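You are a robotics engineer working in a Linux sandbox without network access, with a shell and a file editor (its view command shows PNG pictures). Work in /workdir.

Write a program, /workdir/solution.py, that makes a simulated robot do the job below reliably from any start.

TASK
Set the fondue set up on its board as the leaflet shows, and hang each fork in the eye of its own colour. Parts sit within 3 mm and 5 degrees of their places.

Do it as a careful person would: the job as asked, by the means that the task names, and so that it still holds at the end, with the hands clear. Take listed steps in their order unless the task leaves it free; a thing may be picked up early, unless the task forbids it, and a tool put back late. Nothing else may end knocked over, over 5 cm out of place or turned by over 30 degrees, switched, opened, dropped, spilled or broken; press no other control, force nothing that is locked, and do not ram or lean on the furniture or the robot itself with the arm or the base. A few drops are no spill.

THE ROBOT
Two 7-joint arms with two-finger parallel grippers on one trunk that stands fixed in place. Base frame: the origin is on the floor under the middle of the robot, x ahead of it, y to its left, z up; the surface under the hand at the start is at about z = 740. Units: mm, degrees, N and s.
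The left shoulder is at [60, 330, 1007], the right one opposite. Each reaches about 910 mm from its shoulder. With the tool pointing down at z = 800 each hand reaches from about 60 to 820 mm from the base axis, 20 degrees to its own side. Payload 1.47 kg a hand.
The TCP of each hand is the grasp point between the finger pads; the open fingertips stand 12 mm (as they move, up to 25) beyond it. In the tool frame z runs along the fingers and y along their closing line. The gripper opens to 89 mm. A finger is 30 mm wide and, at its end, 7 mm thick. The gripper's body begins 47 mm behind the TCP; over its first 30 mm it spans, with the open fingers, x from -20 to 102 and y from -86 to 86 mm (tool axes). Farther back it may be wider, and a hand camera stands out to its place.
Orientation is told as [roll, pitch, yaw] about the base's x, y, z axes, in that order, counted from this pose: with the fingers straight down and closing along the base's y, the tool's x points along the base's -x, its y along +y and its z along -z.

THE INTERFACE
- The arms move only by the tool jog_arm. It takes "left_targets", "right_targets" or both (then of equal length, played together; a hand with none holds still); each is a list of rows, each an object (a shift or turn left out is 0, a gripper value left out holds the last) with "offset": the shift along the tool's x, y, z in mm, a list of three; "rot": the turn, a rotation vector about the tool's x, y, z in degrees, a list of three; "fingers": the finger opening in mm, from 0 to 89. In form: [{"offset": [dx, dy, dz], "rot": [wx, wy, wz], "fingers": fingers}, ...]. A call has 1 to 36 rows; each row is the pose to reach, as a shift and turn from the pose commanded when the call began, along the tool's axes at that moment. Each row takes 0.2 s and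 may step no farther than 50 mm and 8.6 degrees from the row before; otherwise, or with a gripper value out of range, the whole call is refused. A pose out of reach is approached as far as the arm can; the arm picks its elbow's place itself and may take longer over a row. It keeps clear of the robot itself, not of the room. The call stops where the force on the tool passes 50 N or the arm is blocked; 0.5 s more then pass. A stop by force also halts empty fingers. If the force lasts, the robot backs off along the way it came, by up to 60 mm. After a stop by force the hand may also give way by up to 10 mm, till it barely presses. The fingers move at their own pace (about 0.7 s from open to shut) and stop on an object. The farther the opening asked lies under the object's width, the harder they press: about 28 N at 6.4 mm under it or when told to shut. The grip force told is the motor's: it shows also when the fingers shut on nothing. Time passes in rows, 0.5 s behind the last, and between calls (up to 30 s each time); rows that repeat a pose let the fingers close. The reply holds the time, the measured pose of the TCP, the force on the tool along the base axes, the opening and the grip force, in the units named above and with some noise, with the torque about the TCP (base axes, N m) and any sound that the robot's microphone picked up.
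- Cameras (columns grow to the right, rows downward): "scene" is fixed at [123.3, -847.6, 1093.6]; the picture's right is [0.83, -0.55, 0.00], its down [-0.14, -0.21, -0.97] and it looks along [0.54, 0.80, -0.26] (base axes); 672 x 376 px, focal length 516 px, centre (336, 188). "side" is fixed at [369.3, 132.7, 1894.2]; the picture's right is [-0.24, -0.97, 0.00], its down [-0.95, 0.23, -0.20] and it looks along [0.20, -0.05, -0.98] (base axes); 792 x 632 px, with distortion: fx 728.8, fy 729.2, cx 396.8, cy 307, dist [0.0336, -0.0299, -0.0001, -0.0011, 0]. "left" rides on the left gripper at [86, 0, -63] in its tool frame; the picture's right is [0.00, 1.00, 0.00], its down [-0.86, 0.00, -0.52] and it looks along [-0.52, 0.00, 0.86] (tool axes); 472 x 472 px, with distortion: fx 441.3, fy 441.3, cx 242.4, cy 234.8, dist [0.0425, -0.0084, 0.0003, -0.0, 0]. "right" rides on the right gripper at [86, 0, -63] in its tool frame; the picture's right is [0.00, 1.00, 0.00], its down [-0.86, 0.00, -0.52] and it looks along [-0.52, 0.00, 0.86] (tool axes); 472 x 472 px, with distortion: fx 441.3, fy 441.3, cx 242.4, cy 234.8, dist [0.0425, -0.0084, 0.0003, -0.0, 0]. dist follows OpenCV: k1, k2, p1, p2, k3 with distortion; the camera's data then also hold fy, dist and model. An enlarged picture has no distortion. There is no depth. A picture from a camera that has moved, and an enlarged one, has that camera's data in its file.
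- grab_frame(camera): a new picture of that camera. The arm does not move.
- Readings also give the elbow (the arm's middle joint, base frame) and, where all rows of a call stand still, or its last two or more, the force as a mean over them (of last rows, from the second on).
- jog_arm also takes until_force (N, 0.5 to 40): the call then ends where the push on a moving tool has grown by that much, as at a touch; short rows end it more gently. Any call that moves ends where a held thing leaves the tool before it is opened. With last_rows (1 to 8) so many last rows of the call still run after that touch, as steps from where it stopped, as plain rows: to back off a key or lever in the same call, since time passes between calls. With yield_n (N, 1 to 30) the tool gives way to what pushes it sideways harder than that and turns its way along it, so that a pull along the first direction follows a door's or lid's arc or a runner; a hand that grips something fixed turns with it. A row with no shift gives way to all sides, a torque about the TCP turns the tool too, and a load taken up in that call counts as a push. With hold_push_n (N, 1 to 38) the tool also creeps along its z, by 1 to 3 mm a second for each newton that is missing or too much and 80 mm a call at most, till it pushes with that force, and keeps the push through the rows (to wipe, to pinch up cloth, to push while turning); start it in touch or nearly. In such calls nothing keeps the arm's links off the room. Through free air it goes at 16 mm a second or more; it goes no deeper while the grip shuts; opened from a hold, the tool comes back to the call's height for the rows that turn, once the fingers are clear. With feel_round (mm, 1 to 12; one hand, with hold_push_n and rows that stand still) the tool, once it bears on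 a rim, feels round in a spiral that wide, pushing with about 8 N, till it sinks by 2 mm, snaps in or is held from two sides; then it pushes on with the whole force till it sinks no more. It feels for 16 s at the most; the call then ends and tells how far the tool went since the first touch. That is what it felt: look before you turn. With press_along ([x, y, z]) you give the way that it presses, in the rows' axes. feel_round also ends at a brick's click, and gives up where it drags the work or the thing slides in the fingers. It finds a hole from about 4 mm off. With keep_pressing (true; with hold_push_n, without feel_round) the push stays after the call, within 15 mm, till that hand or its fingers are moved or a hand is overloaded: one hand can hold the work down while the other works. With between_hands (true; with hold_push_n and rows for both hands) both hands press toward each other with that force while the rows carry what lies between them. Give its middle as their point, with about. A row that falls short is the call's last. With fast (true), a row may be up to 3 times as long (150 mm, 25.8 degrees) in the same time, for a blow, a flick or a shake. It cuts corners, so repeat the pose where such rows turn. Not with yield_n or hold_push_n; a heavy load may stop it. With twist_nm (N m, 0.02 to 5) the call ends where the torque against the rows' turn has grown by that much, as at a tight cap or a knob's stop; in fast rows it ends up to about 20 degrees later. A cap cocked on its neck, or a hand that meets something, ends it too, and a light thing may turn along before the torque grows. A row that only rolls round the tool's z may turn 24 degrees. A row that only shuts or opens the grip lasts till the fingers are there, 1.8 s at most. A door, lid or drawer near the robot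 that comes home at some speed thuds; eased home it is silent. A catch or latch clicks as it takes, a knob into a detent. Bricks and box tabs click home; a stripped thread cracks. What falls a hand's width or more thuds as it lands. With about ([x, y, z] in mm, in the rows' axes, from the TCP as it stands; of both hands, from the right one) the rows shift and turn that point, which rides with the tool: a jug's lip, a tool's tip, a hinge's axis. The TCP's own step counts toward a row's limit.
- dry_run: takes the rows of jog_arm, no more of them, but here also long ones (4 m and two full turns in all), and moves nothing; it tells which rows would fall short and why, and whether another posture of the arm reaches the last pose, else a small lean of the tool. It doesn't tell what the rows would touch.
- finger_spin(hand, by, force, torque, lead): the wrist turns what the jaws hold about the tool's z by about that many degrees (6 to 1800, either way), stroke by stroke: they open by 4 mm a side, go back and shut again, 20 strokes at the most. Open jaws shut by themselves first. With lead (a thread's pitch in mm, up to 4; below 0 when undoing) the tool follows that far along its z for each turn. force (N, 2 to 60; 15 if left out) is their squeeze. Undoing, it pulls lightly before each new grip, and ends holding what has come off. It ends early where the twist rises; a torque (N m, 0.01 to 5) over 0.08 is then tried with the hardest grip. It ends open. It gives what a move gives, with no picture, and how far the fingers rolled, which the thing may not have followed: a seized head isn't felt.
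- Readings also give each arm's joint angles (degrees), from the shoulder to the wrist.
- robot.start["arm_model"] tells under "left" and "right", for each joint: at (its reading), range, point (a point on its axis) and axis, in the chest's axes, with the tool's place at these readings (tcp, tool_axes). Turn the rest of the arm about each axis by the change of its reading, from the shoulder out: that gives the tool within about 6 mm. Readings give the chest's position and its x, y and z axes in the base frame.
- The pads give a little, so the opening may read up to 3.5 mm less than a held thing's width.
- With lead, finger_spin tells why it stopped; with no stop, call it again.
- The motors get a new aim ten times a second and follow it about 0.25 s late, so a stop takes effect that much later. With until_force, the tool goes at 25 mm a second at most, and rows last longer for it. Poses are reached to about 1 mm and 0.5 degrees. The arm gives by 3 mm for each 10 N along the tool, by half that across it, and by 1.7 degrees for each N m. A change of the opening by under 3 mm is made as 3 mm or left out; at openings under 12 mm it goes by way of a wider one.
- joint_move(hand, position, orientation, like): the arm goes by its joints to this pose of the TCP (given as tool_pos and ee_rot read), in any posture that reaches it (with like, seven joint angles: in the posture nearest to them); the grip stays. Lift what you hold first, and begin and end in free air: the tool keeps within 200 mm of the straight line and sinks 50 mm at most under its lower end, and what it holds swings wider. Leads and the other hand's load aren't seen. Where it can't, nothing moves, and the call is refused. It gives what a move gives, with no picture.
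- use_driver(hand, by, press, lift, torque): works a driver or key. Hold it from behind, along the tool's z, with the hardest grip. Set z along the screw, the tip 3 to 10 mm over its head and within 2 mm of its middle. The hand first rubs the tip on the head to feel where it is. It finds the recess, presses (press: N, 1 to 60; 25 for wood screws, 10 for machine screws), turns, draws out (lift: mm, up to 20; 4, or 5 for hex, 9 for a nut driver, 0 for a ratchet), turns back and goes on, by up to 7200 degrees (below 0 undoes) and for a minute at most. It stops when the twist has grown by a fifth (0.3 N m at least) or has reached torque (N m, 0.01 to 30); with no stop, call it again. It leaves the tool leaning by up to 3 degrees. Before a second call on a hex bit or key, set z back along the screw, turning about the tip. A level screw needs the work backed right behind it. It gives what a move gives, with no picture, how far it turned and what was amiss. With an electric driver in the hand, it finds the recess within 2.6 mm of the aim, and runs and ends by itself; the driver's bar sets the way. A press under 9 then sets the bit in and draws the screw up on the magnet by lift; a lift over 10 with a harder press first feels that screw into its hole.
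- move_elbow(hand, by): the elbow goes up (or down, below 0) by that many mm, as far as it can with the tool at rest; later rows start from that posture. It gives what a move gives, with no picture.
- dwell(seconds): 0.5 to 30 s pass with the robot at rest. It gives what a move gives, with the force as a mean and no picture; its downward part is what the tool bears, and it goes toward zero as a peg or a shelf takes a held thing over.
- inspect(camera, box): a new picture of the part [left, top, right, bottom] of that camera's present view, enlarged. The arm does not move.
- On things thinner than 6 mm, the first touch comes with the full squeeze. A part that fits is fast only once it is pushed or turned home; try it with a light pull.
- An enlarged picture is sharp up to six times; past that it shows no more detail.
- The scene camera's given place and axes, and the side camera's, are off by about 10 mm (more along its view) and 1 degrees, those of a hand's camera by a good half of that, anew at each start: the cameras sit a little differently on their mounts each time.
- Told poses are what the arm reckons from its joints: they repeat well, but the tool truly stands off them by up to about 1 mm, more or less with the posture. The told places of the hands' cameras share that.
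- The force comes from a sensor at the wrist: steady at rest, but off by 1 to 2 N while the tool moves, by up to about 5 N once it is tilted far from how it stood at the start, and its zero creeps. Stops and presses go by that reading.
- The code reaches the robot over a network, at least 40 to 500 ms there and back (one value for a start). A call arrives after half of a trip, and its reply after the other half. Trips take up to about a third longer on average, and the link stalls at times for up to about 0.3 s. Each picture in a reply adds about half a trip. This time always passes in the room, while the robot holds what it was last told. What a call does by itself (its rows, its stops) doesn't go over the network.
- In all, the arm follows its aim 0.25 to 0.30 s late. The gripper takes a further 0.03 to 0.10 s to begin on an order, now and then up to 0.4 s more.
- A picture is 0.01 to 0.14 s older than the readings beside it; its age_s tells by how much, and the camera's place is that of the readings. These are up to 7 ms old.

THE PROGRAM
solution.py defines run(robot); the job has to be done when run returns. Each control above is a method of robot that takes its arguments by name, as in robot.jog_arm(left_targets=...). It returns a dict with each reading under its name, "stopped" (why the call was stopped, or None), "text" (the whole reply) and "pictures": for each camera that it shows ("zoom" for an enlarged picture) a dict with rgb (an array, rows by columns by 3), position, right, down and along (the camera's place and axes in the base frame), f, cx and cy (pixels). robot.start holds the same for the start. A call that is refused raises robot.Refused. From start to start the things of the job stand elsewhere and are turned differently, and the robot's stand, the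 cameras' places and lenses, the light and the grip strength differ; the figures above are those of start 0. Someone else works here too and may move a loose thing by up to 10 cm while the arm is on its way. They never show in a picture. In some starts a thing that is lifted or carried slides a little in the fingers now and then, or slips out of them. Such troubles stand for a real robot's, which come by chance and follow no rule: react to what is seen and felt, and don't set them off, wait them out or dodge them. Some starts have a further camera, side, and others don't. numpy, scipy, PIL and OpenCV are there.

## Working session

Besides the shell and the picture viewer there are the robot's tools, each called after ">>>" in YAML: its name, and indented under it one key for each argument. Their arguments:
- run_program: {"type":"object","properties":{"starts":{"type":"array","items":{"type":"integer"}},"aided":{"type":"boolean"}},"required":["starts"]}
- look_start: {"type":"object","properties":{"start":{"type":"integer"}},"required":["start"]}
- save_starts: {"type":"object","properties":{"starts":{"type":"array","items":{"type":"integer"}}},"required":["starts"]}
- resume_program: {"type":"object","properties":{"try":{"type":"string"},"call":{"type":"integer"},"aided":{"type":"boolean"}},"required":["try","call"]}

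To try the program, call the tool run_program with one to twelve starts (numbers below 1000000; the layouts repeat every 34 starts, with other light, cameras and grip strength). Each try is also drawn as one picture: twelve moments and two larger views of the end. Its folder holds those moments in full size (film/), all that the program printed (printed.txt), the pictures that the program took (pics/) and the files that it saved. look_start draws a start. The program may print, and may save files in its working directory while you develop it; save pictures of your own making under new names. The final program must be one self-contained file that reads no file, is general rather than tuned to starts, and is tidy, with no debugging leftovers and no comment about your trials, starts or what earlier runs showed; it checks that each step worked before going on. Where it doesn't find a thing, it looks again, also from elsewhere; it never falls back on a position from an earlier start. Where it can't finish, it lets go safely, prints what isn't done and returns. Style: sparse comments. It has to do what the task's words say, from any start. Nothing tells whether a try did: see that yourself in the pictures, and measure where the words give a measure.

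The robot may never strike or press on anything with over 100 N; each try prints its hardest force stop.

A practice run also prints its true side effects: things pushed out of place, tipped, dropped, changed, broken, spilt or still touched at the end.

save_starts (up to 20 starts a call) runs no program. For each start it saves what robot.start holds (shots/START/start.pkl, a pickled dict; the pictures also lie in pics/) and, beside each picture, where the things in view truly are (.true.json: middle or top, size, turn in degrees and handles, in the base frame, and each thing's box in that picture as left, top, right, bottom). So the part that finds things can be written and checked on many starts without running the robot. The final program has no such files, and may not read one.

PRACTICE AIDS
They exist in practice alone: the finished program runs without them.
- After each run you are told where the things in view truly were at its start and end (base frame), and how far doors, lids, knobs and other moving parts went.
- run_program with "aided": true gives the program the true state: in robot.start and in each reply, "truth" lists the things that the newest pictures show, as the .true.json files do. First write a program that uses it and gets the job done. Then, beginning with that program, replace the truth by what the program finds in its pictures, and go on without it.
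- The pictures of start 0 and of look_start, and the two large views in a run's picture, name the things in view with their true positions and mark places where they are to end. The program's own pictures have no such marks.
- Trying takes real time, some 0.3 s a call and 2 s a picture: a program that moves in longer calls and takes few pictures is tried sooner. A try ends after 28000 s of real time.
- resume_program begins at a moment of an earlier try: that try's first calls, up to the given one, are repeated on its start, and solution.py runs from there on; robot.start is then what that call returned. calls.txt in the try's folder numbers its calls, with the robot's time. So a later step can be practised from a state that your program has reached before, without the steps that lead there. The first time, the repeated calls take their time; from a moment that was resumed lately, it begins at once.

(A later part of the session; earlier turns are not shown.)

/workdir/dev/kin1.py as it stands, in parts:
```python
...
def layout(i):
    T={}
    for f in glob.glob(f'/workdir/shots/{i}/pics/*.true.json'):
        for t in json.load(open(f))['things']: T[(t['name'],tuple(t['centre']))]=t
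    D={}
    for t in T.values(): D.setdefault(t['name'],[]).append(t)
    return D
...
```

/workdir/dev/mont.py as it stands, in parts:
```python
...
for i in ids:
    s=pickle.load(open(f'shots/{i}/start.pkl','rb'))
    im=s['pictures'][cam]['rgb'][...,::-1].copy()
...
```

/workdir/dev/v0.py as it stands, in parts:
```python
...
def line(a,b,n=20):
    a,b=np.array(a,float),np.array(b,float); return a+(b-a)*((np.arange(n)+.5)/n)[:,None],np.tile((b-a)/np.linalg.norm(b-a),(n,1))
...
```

```bash
cd /workdir; ls; ls dev runs src; wc -l dev/*.py; cat dev/xbase.py
```

```text
dev
pics
runs
shots
solution.py
src
start0
dev:
g0.py
g1.npy
g1.py
g2.py
g3.py
kin0.py
kin1.py
m.png
mont.py
showlog.py
v0.py
x1.py
x2.py
x3.py
x4.py
xbase.py

runs:
003_start30
004_start1
005_start1
006_start1
007_start1
008_start5

src:
   15 dev/g0.py
   46 dev/g1.py
   35 dev/g2.py
   24 dev/g3.py
   35 dev/kin0.py
   51 dev/kin1.py
   13 dev/mont.py
   13 dev/showlog.py
   58 dev/v0.py
   26 dev/x1.py
   42 dev/x2.py
   51 dev/x3.py
   77 dev/x4.py
   50 dev/xbase.py
  536 total
import numpy as np, cv2, pickle
from scipy.spatial.transform import Rotation as Rot
R0=np.diag([-1.,1,-1])
def ori(az,tilt):
    return Rot.from_euler('ZY',[az,-tilt],degrees=True).as_matrix()@np.diag([1.,-1,-1])
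LOG=[]
class H:
    last=None
    def __init__(s,robot,n):
        s.r=robot; s.n=n; H.last=robot.start
        s.az=-180. if n=='left' else 180.; s.tilt=0.
    @property
    def p(s): return np.array(H.last[s.n+'_tool_pos'])
    @property
    def R(s): return Rot.from_euler('xyz',H.last[s.n+'_ee_rot'],degrees=True).as_matrix()@R0
    def plan(s,p,az,tilt,step=40,fingers=None):
        p0=s.p; n=int(max(np.linalg.norm(p-p0)/step,(abs(az-s.az)+abs(tilt-s.tilt))/7.5))+1
        return [(p0+(p-p0)*k/n,ori(s.az+(az-s.az)*k/n,s.tilt+(tilt-s.tilt)*k/n)) for k in range(1,n+1)]
    def rows(s,P,fingers=None):
        p0,R=s.p,s.R
        rows=[dict(offset=(R.T@(q-p0)).tolist(),rot=Rot.from_matrix(R.T@Q).as_rotvec(degrees=True).tolist()) for q,Q in P]
        if fingers is not None:
            for r in rows: r['fingers']=fingers
        return rows
    def go(s,p,az=None,tilt=None,step=40,fingers=None,**kw):
        p=np.array(p,float); az=s.az if az is None else az; tilt=s.tilt if tilt is None else tilt
        P=s.plan(p,az,tilt,step)
        if not kw: P=P+[P[-1]]*3
        for i in range(0,len(P),20):
            H.last=s.r.jog_arm(**{s.n+'_targets':s.rows(P[i:i+20],fingers)},**kw)
            if H.last['stopped']: print('STOP',H.last['stopped']); break
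        s.az,s.tilt=az,tilt
        e=np.linalg.norm(s.p-p); a=np.degrees(Rot.from_matrix(s.R.T@ori(az,tilt)).magnitude())
        if e>1.5 or a>1: print('off',s.n,p,az,tilt,round(e,1),round(a,1),H.last[s.n+'_joint angles'])
        return H.last
    def grip(s,w):
        H.last=s.r.jog_arm(**{s.n+'_targets':[dict(fingers=w)]}); return H.last
    def camto(s,target,dist,az,tilt,**kw):
        R=ori(az,tilt); c=np.array(target,float)-R@np.array([-.517,0,.856])*dist
        return s.go(c-R@np.array([86,0,-63.]),az,tilt,**kw)
    def pic(s,tag,box=None):
        r=s.r.grab_frame(camera=s.n) if box is None else s.r.inspect(camera=s.n,box=box)
        p=r['pictures'][s.n if box is None else 'zoom']
        LOG.append(dict(tag=tag,hand=s.n,pic=p,read={k:v for k,v in H.last.items() if k not in('pictures','truth','text')},truth=r.get('truth')))
        return p
def dump(): pickle.dump(LOG,open('log.pkl','wb'))
def truth(robot):
    T={}
    for t in robot.start['truth']: T.setdefault(t['name'],[]).append(t)
    return T
```

```bash
cd /workdir; cat dev/kin1.py; cat dev/v0.py; cat dev/x4.py
```

```text
import pickle,numpy as np,sys,json,glob
from scipy.spatial.transform import Rotation as Rot
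np.set_printoptions(precision=0,suppress=True,linewidth=170)
def ori(az,tilt): return Rot.from_euler('ZY',[az,-tilt],degrees=True).as_matrix()@np.diag([1.,-1,-1])
class Kin:
    def __init__(s,m):
        s.q0=np.radians(m['at']); s.pt=np.array(m['point'])+[0,0,1007]; s.ax=np.array(m['axis']); s.ax/=np.linalg.norm(s.ax,axis=1)[:,None]
        s.tcp=np.array(m['tcp'])+[0,0,1007]; s.R=np.array(m['tool_axes']).T; s.lim=np.radians(m['range'])
        s.K=[np.cross(np.eye(3),a) for a in s.ax]
    def fk(s,q):
        n=len(q); R=np.tile(np.eye(3),(n,1,1)); t=np.zeros((n,3)); A=[];P=[]
        for i in range(7):
            A.append(R@s.ax[i]); P.append(R@s.pt[i]+t); d=(q[:,i]-s.q0[i])[:,None,None]
            R=R@(np.eye(3)+np.sin(d)*s.K[i]+(1-np.cos(d))*(s.K[i]@s.K[i])); t=P[-1]-R@s.pt[i]
        p=R@s.tcp+t; A=np.stack(A,1);P=np.stack(P,1)
        return p,R@s.R,np.concatenate([np.cross(A,p[:,None]-P)/1000,A],2).transpose(0,2,1),P
    def ik(s,q,p,R,n=40):
        for it in range(n):
            pp,RR,J,P=s.fk(q); e=np.c_[(p-pp)/1000,Rot.from_matrix(R@RR.transpose(0,2,1)).as_rotvec()]
            d=(J.transpose(0,2,1)@np.linalg.solve(J@J.transpose(0,2,1)+1e-5*np.eye(6),e[...,None]))[...,0]
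            q=np.clip(q+d/np.maximum(1,abs(d).max(1,keepdims=True)/.4),s.lim[:,0],s.lim[:,1])
        return q,np.linalg.norm(e,axis=1)<1e-3
def layout(i):
    T={}
    for f in glob.glob(f'/workdir/shots/{i}/pics/*.true.json'):
        for t in json.load(open(f))['things']: T[(t['name'],tuple(t['centre']))]=t
    D={}
    for t in T.values(): D.setdefault(t['name'],[]).append(t)
    return D
def seg(P,a,b):
    d=b-a; t=np.clip(((P-a)*d).sum(-1)/(d*d).sum(-1),0,1); return np.linalg.norm(P-a-t[...,None]*d,axis=-1)
def clear(k,q):
    p,R,J,P=k.fk(q)
    S=np.array([[88,0,-66,20],[0,0,-80,50],[0,0,-130,50],[0,0,-190,45],[0,0,-247,48],[-45,0,-95,30]])
    C=p[:,None]+S[:,:3]@R.transpose(0,2,1); C=np.concatenate([C,P[:,4:5],(P[:,4:5]*.75+P[:,3:4]*.25)],1); r=np.r_[S[:,3],48,42]
    sh=P[:,:1]; a=seg(C,sh-[0,0,300],sh)-r-68; b=seg(C,sh,P[:,2:3])-r-55
    c=(seg(C,P[:,3:4],P[:,4:5])-r-42)[:,[0,1,5]]
    return np.minimum(np.minimum(a,b).min(1),c.min(1))
if __name__=='__main__':
    S=pickle.load(open('shots/1/start.pkl','rb')); k=Kin(S['arm_model']['right']); rng=np.random.default_rng(0)
    seeds=np.radians(rng.uniform([-110,-70,-110,60,-170,-60,-170],[110,60,110,170,170,100,170],(300,7)))
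    for i in (5,17,1,21,28,14,22):
        D=layout(i)
        for col in('yellow','red','green'):
            f=D[col+' fondue fork'][0]; a=f['yaw']+90; u=np.array([np.cos(np.radians(a)),np.sin(np.radians(a)),0])
            for th in (30,22):
                R=ori(a+180,-th); p=np.array(f['centre'])-62*u-R[:,2]*18
                q,ok=k.ik(seeds,p,R); q=q[ok]; c=clear(k,q); m=np.degrees(np.minimum(q-k.lim[:,0],k.lim[:,1]-q).min(1)); sv=np.linalg.svd(k.fk(q)[2])[1][:,-1]
                el=k.fk(q)[3][:,3,2]
                sc=np.minimum(np.minimum(c,m*2),el-900); j=sc.argmax()
                print(i,col,th,p,len(q),np.degrees(q[j]),'clr %.0f marg %.0f sv %.3f'%(c[j],m[j],sv[j]))
import numpy as np, cv2, pickle
from scipy.spatial.transform import Rotation as Rot
from scipy.optimize import least_squares
np.set_printoptions(precision=2,suppress=True,linewidth=170)
CAM=np.array([[0,1,0],[-.8562,0,-.5167],[-.5167,0,.8562]]); CAMP=np.array([86,0,-63.])
class View:
    def __init__(s,l,usetcp=False):
        p=l['pic']; s.p=p; s.hand=l['hand']; s.tag=l['tag']
        U,_,V=np.linalg.svd(np.array([p['right'],p['down'],p['along']])); s.R0=U@V; s.c0=np.array(p['position'])
        s.tcp=np.array(l['read'][s.hand+'_tool_pos']); s.Rt=s.R0.T@CAM
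        if usetcp: s.c0=s.tcp+s.Rt@CAMP
        s.lab=cv2.GaussianBlur(cv2.cvtColor(p['rgb'].astype(np.float32)/255,cv2.COLOR_RGB2Lab),(0,0),0.8)
        s.set(np.zeros(7))
    def set(s,m):
        s.R=Rot.from_rotvec(np.radians(m[3:6])).as_matrix()@s.R0; s.c=s.c0+s.R0.T@m[:3]; s.fs=1+(m[6]/100 if len(m)>6 else 0)
    def proj(s,P):
        q=(P-s.c)@s.R.T; x=q[...,:2]/q[...,2:]
        if 'dist' in s.p:
            r2=(x**2).sum(-1,keepdims=True); d=s.p['dist']; x=x*(1+d[0]*r2+d[1]*r2*r2)
        return x*s.p['f']*s.fs+[s.p['cx']-OFF,s.p['cy']-OFF]
    def back(s,uv,z):
        x=(np.array(uv,float)-[s.p['cx']-OFF,s.p['cy']-OFF])/s.p['f']; d=np.concatenate([x,np.ones(x.shape[:-1]+(1,))],-1)@s.R
        return s.c+d*((z-s.c[2])/d[...,2:])
    def search(s,P,T,w,pol=None):
        uv=s.proj(P); t=s.proj(P+T*.1)-uv; t/=np.linalg.norm(t,axis=1)[:,None]+1e-9; n=np.c_[-t[:,1],t[:,0]]
        k=np.arange(-w-1,w+1.01,.5); g=(uv[:,None]+n[:,None]*k[:,None]).astype(np.float32)
        pr=cv2.remap(s.lab,g[...,0],g[...,1],cv2.INTER_CUBIC,borderMode=cv2.BORDER_REPLICATE)
        d=np.linalg.norm(pr[:,2:]-pr[:,:-2],axis=2); k=k[1:-1]
        if pol is not None: d=d*(pol[:,None]*(pr[:,2:,0]-pr[:,:-2,0])>=0)
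        pk=(d[:,1:-1]>=d[:,2:])&(d[:,1:-1]>d[:,:-2]); sc=d[:,1:-1]*pk*np.exp(-.5*(k[1:-1]/(w*.6))**2)
        i=sc.argmax(1)+1; r=np.arange(len(P)); a,b,c=d[r,i-1],d[r,i],d[r,i+1]
        o=k[i]+.25*(a-c)/np.minimum(a-2*b+c,-1e-6)
        ok=(sc.max(1)>0)&(b>1.5)&(uv.min(1)>3)&(uv.max(1)<468)
        return uv+n*o[:,None],n,ok*np.minimum(b/8,1)
OFF=0.5
def circ(x,y,r,z,n=40):
    a=np.arange(n)*2*np.pi/n; return np.c_[x+r*np.cos(a),y+r*np.sin(a),z+0*a],np.c_[-np.sin(a),np.cos(a),0*a]
def line(a,b,n=20):
    a,b=np.array(a,float),np.array(b,float); return a+(b-a)*((np.arange(n)+.5)/n)[:,None],np.tile((b-a)/np.linalg.norm(b-a),(n,1))
def place(P,x,y,yaw,z=740):
    return P@Rot.from_euler('z',yaw,degrees=True).as_matrix().T+[x,y,z]
def hidden(P,c,tubes):
    h=np.zeros(len(P),bool); d=c-P
    for x,y,ri,ro,z0,z1 in tubes:
        t0=np.clip((z0+.3-P[:,2])/d[:,2],0,1); t1=np.clip((z1-.3-P[:,2])/d[:,2],0,1); q=P[:,:2]-[x,y]; e=d[:,:2]
        tm=np.clip(-(q*e).sum(1)/((e*e).sum(1)+1e-9),t0,t1); f=lambda t:np.linalg.norm(q+e*t[:,None],axis=1)
        h|=(t1>t0)&(f(tm)<ro-.05)&(np.maximum(f(t0),f(t1))>ri+.05)
    return h
def draw(v,P,sc=1,col=(255,0,255),im=None):
    if im is None: im=cv2.resize(v.p['rgb'][...,::-1],None,fx=sc,fy=sc,interpolation=cv2.INTER_CUBIC)
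    for u in (v.proj(P)+.5)*sc-.5:
        if np.abs(u).max()<5000: cv2.circle(im,(int(u[0]*16),int(u[1]*16)),12,col,-1,cv2.LINE_AA,4)
    return im
def mont(ims,nc,fn='/workdir/dev/m.png'):
    h=max(i.shape[0] for i in ims);w=max(i.shape[1] for i in ims)
    ims=[np.pad(i,((0,h-i.shape[0]),(0,w-i.shape[1]),(0,0))) for i in ims]
    while len(ims)%nc: ims.append(ims[0]*0)
    cv2.imwrite(fn,np.vstack([np.hstack(ims[i:i+nc]) for i in range(0,len(ims),nc)]))
class Kin:
    def __init__(s,m):
        s.q0=np.radians(m['at']); s.pt=np.array(m['point'])+[0,0,1007]; s.ax=np.array(m['axis']); s.ax/=np.linalg.norm(s.ax,axis=1)[:,None]
        s.tcp=np.array(m['tcp'])+[0,0,1007]; s.R=np.array(m['tool_axes']).T; s.lim=np.radians(m['range'])
        s.K=[np.cross(np.eye(3),a) for a in s.ax]
    def fk(s,q):
        n=len(q); R=np.tile(np.eye(3),(n,1,1)); t=np.zeros((n,3)); A=[];P=[]
        for i in range(7):
            A.append(R@s.ax[i]); P.append(R@s.pt[i]+t); d=(q[:,i]-s.q0[i])[:,None,None]
            R=R@(np.eye(3)+np.sin(d)*s.K[i]+(1-np.cos(d))*(s.K[i]@s.K[i])); t=P[-1]-R@s.pt[i]
        p=R@s.tcp+t; A=np.stack(A,1);P=np.stack(P,1)
        return p,R@s.R,np.concatenate([np.cross(A,p[:,None]-P)/1000,A],2).transpose(0,2,1),P
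    def ik(s,q,p,R,n=40):
        for it in range(n):
            pp,RR,J,P=s.fk(q); e=np.c_[(p-pp)/1000,Rot.from_matrix(R@RR.transpose(0,2,1)).as_rotvec()]
            d=(J.transpose(0,2,1)@np.linalg.solve(J@J.transpose(0,2,1)+1e-5*np.eye(6),e[...,None]))[...,0]
            q=np.clip(q+d/np.maximum(1,abs(d).max(1,keepdims=True)/.4),s.lim[:,0],s.lim[:,1])
        return q,np.linalg.norm(e,axis=1)<1e-3
def seg(P,a,b):
    d=b-a; t=np.clip(((P-a)*d).sum(-1)/(d*d).sum(-1),0,1); return np.linalg.norm(P-a-t[...,None]*d,axis=-1)
def clear(k,q):
    p,R,J,P=k.fk(q)
    S=np.array([[88,0,-66,20],[0,0,-80,50],[0,0,-130,50],[0,0,-190,45],[0,0,-247,48],[-45,0,-95,30]])
    C=p[:,None]+S[:,:3]@R.transpose(0,2,1); C=np.concatenate([C,P[:,4:5],(P[:,4:5]*.75+P[:,3:4]*.25)],1); r=np.r_[S[:,3],48,42]
    sh=P[:,:1]; a=seg(C,sh-[0,0,300],sh)-r-68; b=seg(C,sh,P[:,2:3])-r-55
    c=(seg(C,P[:,3:4],P[:,4:5])-r-42)[:,[0,1,5]]
    return np.minimum(np.minimum(a,b).min(1),c.min(1))

np.set_printoptions(precision=2,suppress=True,linewidth=170)
def run(robot):
    L=H(robot,'left'); R=H(robot,'right'); T=truth(robot); k=Kin(robot.start['arm_model']['right'])
    rng=np.random.default_rng(0); seeds=np.radians(rng.uniform([-110,-70,-110,60,-170,-60,-170],[110,60,110,170,170,100,170],(400,7)))
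    cmd=[None,None]
    def jm(p,Q,near=None):
        q,ok=k.ik(seeds,p,Q); q=q[ok]; c=clear(k,q); m=np.degrees(np.minimum(q-k.lim[:,0],k.lim[:,1]-q).min(1)); sv=np.linalg.svd(k.fk(q)[2])[1][:,-1]
        el=k.fk(q)[3][:,3,2]; sc=np.minimum(np.minimum(c,m*2),np.minimum(el-1050,sv*800)).clip(None,60)-np.degrees(abs(q-np.radians(H.last['right_joint angles']))).max(1)*.1; j=sc.argmax()
        t=H.last['time_s']
        H.last=robot.joint_move(hand='right',position=list(p),orientation=list(Rot.from_matrix(Q@R0.T).as_euler('xyz',degrees=True)),like=list(np.degrees(q[j])))
        print('JM',np.degrees(q[j]).round(),H.last['right_joint angles'],R.p-p,H.last['stopped'],round(H.last['time_s']-t,1)); cmd[:]=p,Q
    def err(p,Q): return R.p-p,Rot.from_matrix(R.R@Q.T).as_rotvec(degrees=True)
    def tj(p,Q=None,step=25,fingers=None,hold=3,**kw):
        p0,Q0=cmd; Q=Q0 if Q is None else Q; w=Rot.from_matrix(Q0.T@Q).as_rotvec(degrees=True); d=Q0.T@(p-p0)
        n=int(max(np.linalg.norm(d)/step,np.linalg.norm(w)/6))+1
        rows=[dict(offset=list(d*min(i/n,1)),rot=list(w*min(i/n,1))) for i in range(1,n+1+hold)]
        if fingers is not None:
            for r in rows: r['fingers']=fingers
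        H.last=robot.jog_arm(right_targets=rows,**kw); cmd[:]=p,Q
        if H.last['stopped']: print(H.last['stopped']); cmd[:]=R.p,R.R
    def fine(p,Q,n=3):
        for i in range(n):
            e,w=err(p,Q); print('  fine',e,w); tj(cmd[0]-e,Rot.from_rotvec(-w,degrees=True).as_matrix()@cmd[1])
        print('  fine',*err(p,Q))
    try:
        L.go([450,400,1100],-180,0); L.go([450,400,1100],0,10)
        R.go([450,-330,1100],180,0)
        b=T['fondue board'][0]; 
        for col,ei in (('red',0),('yellow',60)):
            f=T[col+' fondue fork'][0]; a=f['yaw']+90; u=np.array([np.cos(np.radians(a)),np.sin(np.radians(a)),0])
            Q=ori(a+180,-30); p=np.array(f['centre'])-76*u-Q[:,2]*21
            jm(p+[0,0,150],Q); R.grip(26); R.pic('look')
            tj(p+[0,0,40]); print(*err(p+[0,0,40],Q),H.last['right_joint angles']); R.pic('pre')
            fine(p+[0,0,40],Q)
            tj(cmd[0]-[0,0,40],step=4,until_force=5); print(*err(p,Q),H.last['right_joint angles'])
            R.grip(0); print(H.last['right_finger_gap'],H.last['right_finger_force'],H.last['right_contact_force']); R.pic('grasp',[176,300,316,472])
            tj(p+[0,0,200]); R.pic('lifted',[176,300,316,472]); print(H.last['right_joint angles'])
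            y=np.radians(b['yaw']); e=np.array(b['centre'])+100*np.array([np.cos(y),np.sin(y),0])+36*np.array([np.cos(y+np.radians(ei)),np.sin(y+np.radians(ei)),0]); e[2]=885
            Q=ori(15,60); p=e+[0,0,168.5]-Q[:,2]*21
            jm(p+[-110,-30,40],Q); R.pic('tree')
            tj(p+[0,0,10]); print(*err(p+[0,0,10],Q)); fine(p+[0,0,10],Q,2); R.pic('hover'); R.pic('hover',[206,392,286,472])
            c0=cmd[0].copy()
            for dz in (20,40,70,100,123):
                tj(c0-[0,0,dz],step=3,until_force=2); print(dz,*err(p+[0,0,10-dz],Q),H.last['right_contact_force'])
                if H.last['stopped']: break
            R.pic('in',[176,300,316,472])
            if H.last['stopped']: break
            tj(cmd[0],fingers=24); tj(cmd[0]-Q[:,2]*60+[0,0,30]); R.pic('after'); tj(cmd[0]+[0,0,80])
    finally: dump()
```

View /workdir/start0/pics/000_side.png

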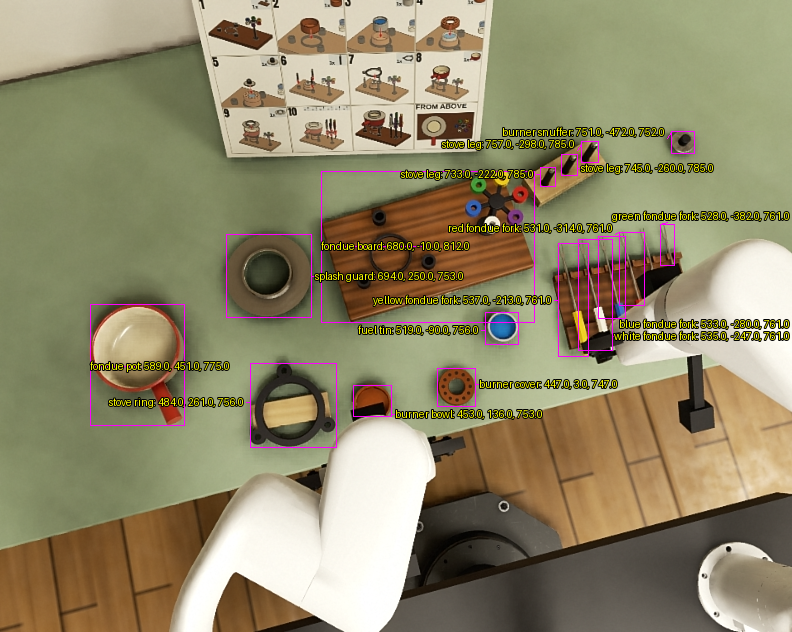

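View /workdir/start0/pics/000_scene.png

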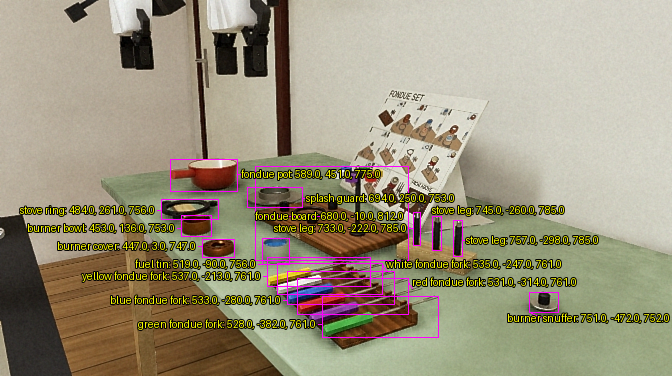

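```bash
cd /workdir; cat dev/showlog.py; python dev/showlog.py runs/008_start5 "0 1 2 3" 2; ls runs/008_start5 runs/008_start5/pics; cat runs/008_start5/printed.txt | head -30; cat dev/g1.py
```

```text
import pickle,sys,cv2,numpy as np
L=pickle.load(open(sys.argv[1]+'/log.pkl','rb')); ids=eval(sys.argv[2]); nc=int(sys.argv[3]); sc=float(sys.argv[4]) if len(sys.argv)>4 else 1
ims=[]
for i in ids:
    im=L[i]['pic']['rgb'][...,::-1].copy()
    if len(sys.argv)>5: im=(255*(im/255.)**float(sys.argv[5])).astype(np.uint8)
    im=cv2.resize(im,None,fx=sc,fy=sc,interpolation=cv2.INTER_AREA if sc<1 else cv2.INTER_CUBIC)
    cv2.putText(im,'%d %s'%(i,L[i]['tag']),(5,18),0,0.55,(255,0,255),1); ims.append(im)
h=max(i.shape[0] for i in ims);w=max(i.shape[1] for i in ims)
ims=[np.pad(i,((0,h-i.shape[0]),(0,w-i.shape[1]),(0,0))) for i in ims]
while len(ims)%nc: ims.append(ims[0]*0)
cv2.imwrite('dev/m.png',np.vstack([np.hstack(ims[i:i+nc]) for i in range(0,len(ims),nc)]))
print(len(L))
runs/008_start5:
calls.txt
film
film.png
log.pkl
pics
printed.txt
solution.py

runs/008_start5/pics:
000_left.json
000_left.png
000_right.json
000_right.png
000_scene.json
000_scene.png
000_side.json
000_side.png
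009_right.json
009_right.png
011_right.json
011_right.png
019_zoom.json
019_zoom.png
021_zoom.json
021_zoom.png
JM [ -39.  -39.   11.  158. -147.  -38.  -48.] [-38.6, -39.4, 10.5, 158.0, -147.3, -37.6, -48.0] [ 0.08  0.07 -0.49] None 3.8
[-0.32 -0.03 -0.39] [ 0.17 -0.01  0.1 ] [-7.2, -24.4, -24.6, 171.0, -138.2, -6.7, -69.8]
  fine [-0.32 -0.03 -0.39] [ 0.17 -0.01  0.1 ]
  fine [ 0.98 -0.13  0.01] [-0.25  0.21  0.15]
  fine [-0.32  0.17 -0.09] [ 0.17 -0.01 -0.4 ]
  fine [-0.22  0.17  0.91] [-0.03 -0.5   0.1 ]
stopped in row 12 (right hand): the force on the tool changed by as much as was asked; the commanded pose now lies on the row's line, as far along as the tool got
[0.38 0.47 1.31] [-0.36 -0.28  0.2 ] [26.8, -20.9, -56.0, 170.6, -150.9, 6.9, -58.7]
12.9 26.4 [-0.2, 0.4, 0.2]
[-46.0, -43.6, 13.9, 151.6, -146.6, -48.5, -48.5]
Traceback (most recent call last):
  File "solution.py", line 118, in run
    jm(p+[-110,-30,40],Q); R.pic('tree')
    ~~^^^^^^^^^^^^^^^^^^^
  File "solution.py", line 88, in jm
    H.last=robot.joint_move(hand='right',position=list(p),orientation=list(Rot.from_matrix(Q@R0.T).as_euler('xyz',degrees=True)),like=list(np.degrees(q[j])))
           ~~~~~~~~~~~~~~~~^^^^^^^^^^^^^^^^^^^^^^^^^^^^^^^^^^^^^^^^^^^^^^^^^^^^^^^^^^^^^^^^^^^^^^^^^^^^^^^^^^^^^^^^^^^^^^^^^^^^^^^^^^^^^^^^^^^^^^^^^^^^^^^^^^
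Refused: it found no way there; nothing moved
import sys; sys.path.insert(0,'dev')
from v0 import *
import v0
L=pickle.load(open('runs/006_start1/log.pkl','rb'))[:18]
usetcp=int(sys.argv[1]); V=[View(l,usetcp) for l in L]
G=dict(sx=-62,sy=0,sR=62,so=11,si=6.8,sz=37,ro=34,ri=30,rz=26,tx=100,ty=0,tR=36,eo=11,ei=4.2,ez=145,x=547.2,y=42.6,yaw=-91.8)
N=list(G)
def model(g):
    g=dict(zip(N,g)); E=[];tb=[]
    for a in np.radians([90,210,330]):
        x,y=g['sx']+g['sR']*np.cos(a),g['sy']+g['sR']*np.sin(a); E+=[circ(x,y,g['so'],g['sz'],24),circ(x,y,g['si'],g['sz'],16)]; tb.append((x,y,0,g['so'],20,g['sz']))
    E+=[circ(g['sx'],g['sy'],g['ro'],g['rz']),circ(g['sx'],g['sy'],g['ri'],g['rz'])]
    for a in np.radians(np.arange(6)*60):
        x,y=g['tx']+g['tR']*np.cos(a),g['ty']+g['tR']*np.sin(a); E+=[circ(x,y,g['eo'],g['ez'],24),circ(x,y,g['ei'],g['ez'],12)]; tb.append((x,y,0,g['eo'],130,g['ez']))
    P=np.vstack([e[0] for e in E]);T=np.vstack([e[1] for e in E])
    tb=[(*place(np.array([t[0],t[1],0]),g['x'],g['y'],g['yaw'])[:2],t[2],t[3],t[4]+740,t[5]+740) for t in tb]
    return place(P,g['x'],g['y'],g['yaw']),place(T,0,0,g['yaw'],0),tb
POL=np.r_[np.tile(np.r_[np.ones(24),np.zeros(16)],3),np.ones(40),-np.ones(40),np.zeros(216)]
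x0=np.r_[list(G.values()),np.zeros(14)]; n=len(N)
def setv(x):
    for v in V: v.set(x[n:n+7] if v.hand=='left' else x[n+7:])
x=x0.copy(); x[n:]=[4.7,.6,1.5,-.15,.41,-.2,0,-1,2.4,1.4,.05,.12,-.3,0]
if len(sys.argv)>2: x=np.load('dev/g1.npy')
for w,free in (((4,0),) if len(sys.argv)<3 else ())+((4,1),(3,1),(2,1),(2,1)):
    setv(x); P,T,tb=model(x[:n]); O=[]
    for v in V:
        uv,nn,wt=v.search(P,T,w,POL); wt*=~hidden(P,v.c,tb); O.append((uv,nn,wt))
    sig=np.r_[np.full(n,10. if free else .01),[10,10,10,2,2,2,1 if free else .01]*2]; sig[N.index("ty")]=sig[N.index("sy")]=sig[N.index("tx")]=.01; sig[n-3:n]=5
    def res(x):
        setv(x); P=model(x[:n])[0]
        e=np.concatenate([(((v.proj(P)-uv)*nn).sum(1)*wt)[wt>0] for v,(uv,nn,wt) in zip(V,O)]); c=w/4; e=np.sign(e)*c*np.sqrt(np.log1p((e/c)**2))
        return np.r_[e,(x-x0)/sig]
    r=least_squares(res,x,max_nfev=12); x=r.x
    print(w,np.median(abs(r.fun)))
print({k:round(float(v),2) for k,v in zip(N,x)}); print(x[n:n+7],x[n+7:]); np.save('dev/g1.npy',x)
setv(x);P,T,tb=model(x[:n])
mont([draw(v,P[~hidden(P,v.c,tb)]) for v in V[::2][:8]],4)
for v in V:
    v2=v; c=v.c.copy(); uv,nn,wt=v.search(P,T,3,POL); wt*=~hidden(P,v.c,tb)
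    def r2(d):
        return (((v.proj(P+[d[0],d[1],0])-uv)*nn).sum(1)*wt)
    print(v.hand,least_squares(r2,[0,0],loss='cauchy',f_scale=.5).x,end='; ')
ims=[]
for v in (V[0],V[5],V[7]):
    im=draw(v,P[~hidden(P,v.c,tb)],2); ims.append(im[150:800,150:800])
mont(ims,3)Traceback (most recent call last):
  File "/workdir/dev/showlog.py", line 2, in <module>
    L=pickle.load(open(sys.argv[1]+'/log.pkl','rb')); ids=eval(sys.argv[2]); nc=int(sys.argv[3]); sc=float(sys.argv[4]) if len(sys.argv)>4 else 1
                                                          ~~~~^^^^^^^^^^^^^
  File "<string>", line 1
    0 1 2 3
      ^
SyntaxError: invalid syntax
```

View /workdir/dev/m.png

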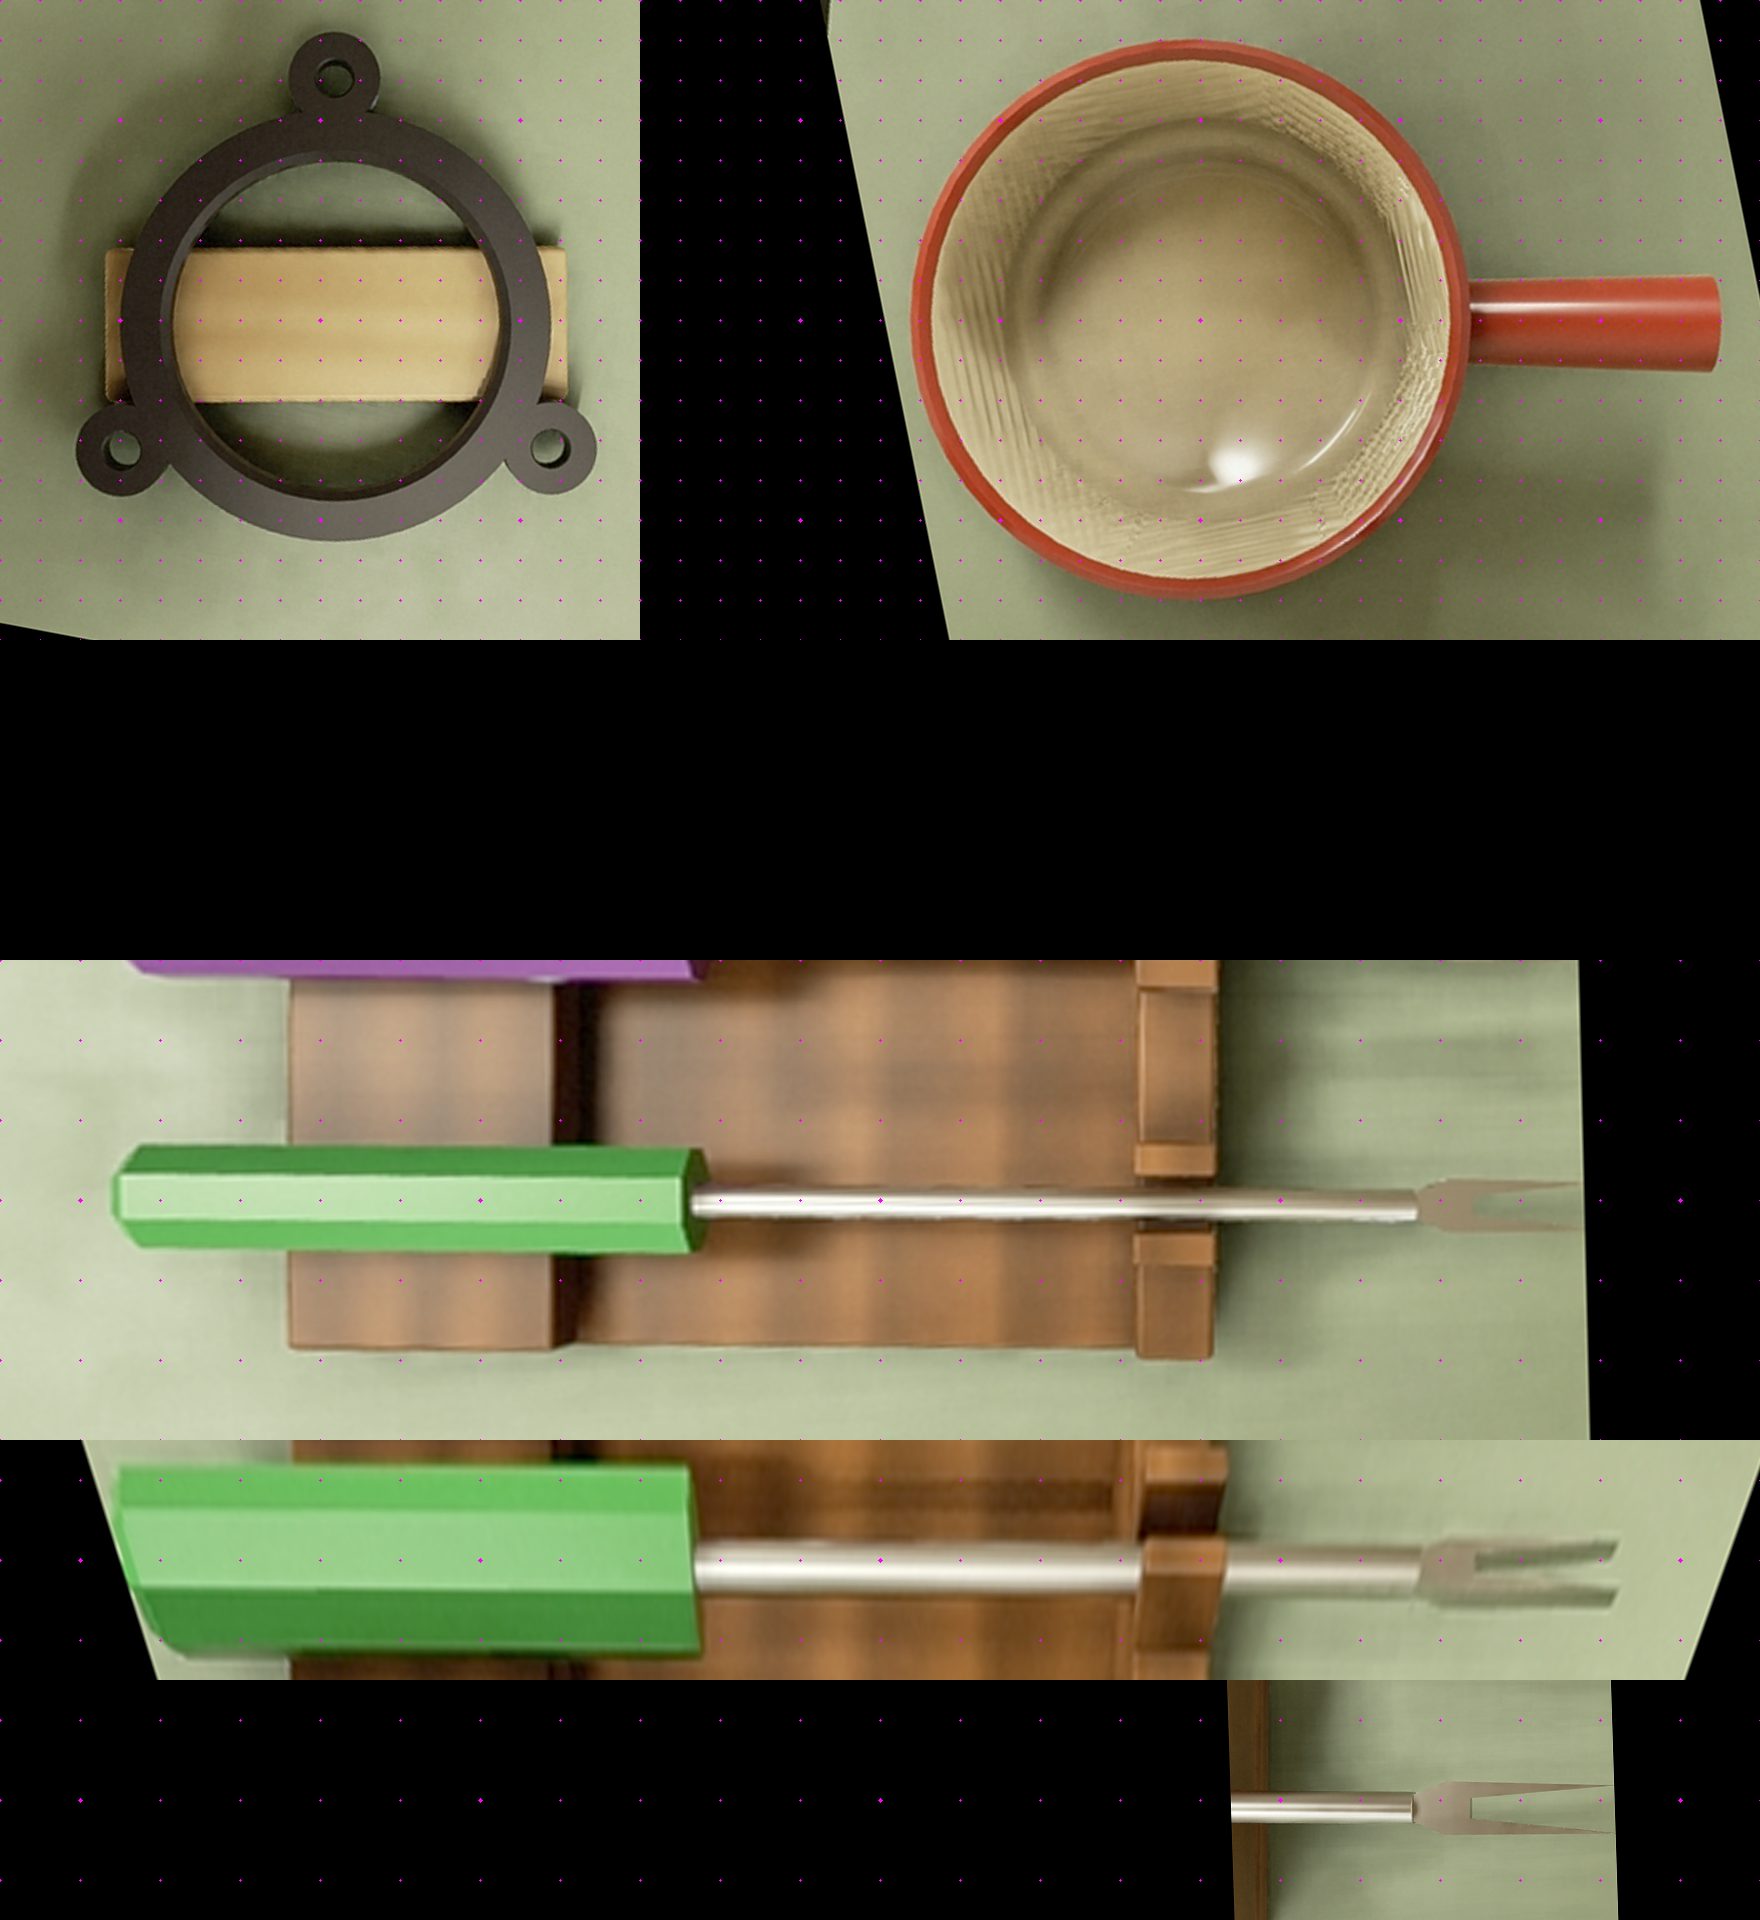

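```bash
cd /workdir; python dev/showlog.py runs/008_start5 "range(4)" 4
```

```text
4
```

View /workdir/dev/m.png

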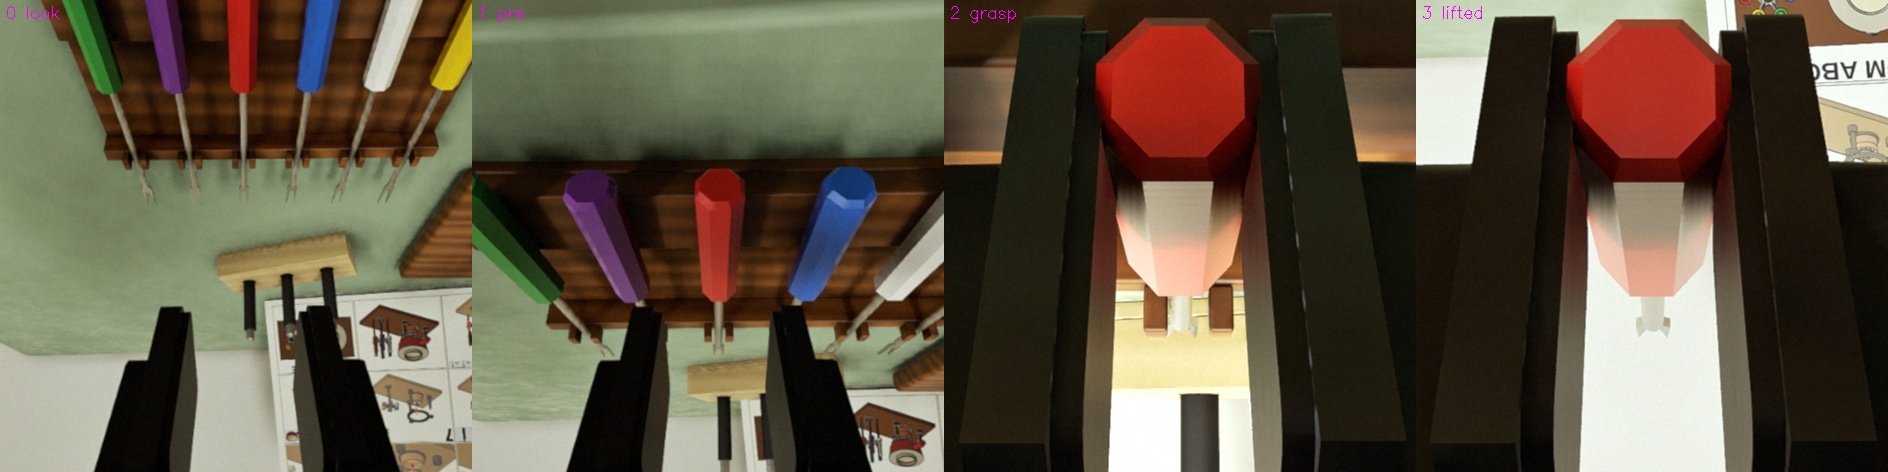

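```bash
cd /workdir; cat > dev/leaf.py <<'E'
import sys; sys.path.insert(0,'dev')
from kin1 import *
import cv2
def proj(p,P):
    q=(P-p['position'])@np.array([p['right'],p['down'],p['along']]).T; x=q[...,:2]/q[...,2:]
    if 'dist' in p: r2=(x**2).sum(-1,keepdims=True); x=x*(1+p['dist'][0]*r2+p['dist'][1]*r2*r2)
    return x*p['f']+[p['cx'],p['cy']]
def ray(p,uv):
    x=(np.array(uv,float)-[p['cx'],p['cy']])/p['f']; return np.array(p['position']),np.r_[x,1]@np.array([p['right'],p['down'],p['along']])
ims=[]
for i in range(34):
    D=layout(i); S=pickle.load(open(f'shots/{i}/start.pkl','rb')); p=S['pictures']['side']; b=D['fondue board'][0]['centre']
    X,Y=np.meshgrid(np.arange(400,-500,-4.)+b[0],np.arange(650,-650,-4.)+b[1],indexing='ij')
    uv=proj(p,np.stack([X,Y,X*0+740],-1)).astype(np.float32)
    im=cv2.remap(p['rgb'][...,::-1],uv[...,0],uv[...,1],1)[:170]
    for d in (100,150,200): cv2.line(im,(60,(400-d)//4),(90,(400-d)//4),(255,0,255))
    cv2.putText(im,str(i),(3,15),0,.5,(0,0,255)); ims.append(im)
ims+=[ims[0]*0]*2
cv2.imwrite('dev/m.png',np.vstack([np.hstack(ims[i:i+6]) for i in range(0,36,6)]))
S=pickle.load(open(f'shots/0/start.pkl','rb'))
np.set_printoptions(precision=0)
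p=S['pictures']['side']
for uv in ((227,157),(479,152)):
    c,d=ray(p,uv); print(c+d*(740-c[2])/d[2])
E
python dev/leaf.py
```

```text
[923. 292. 740.]
[ 830. -124.  740.]
```

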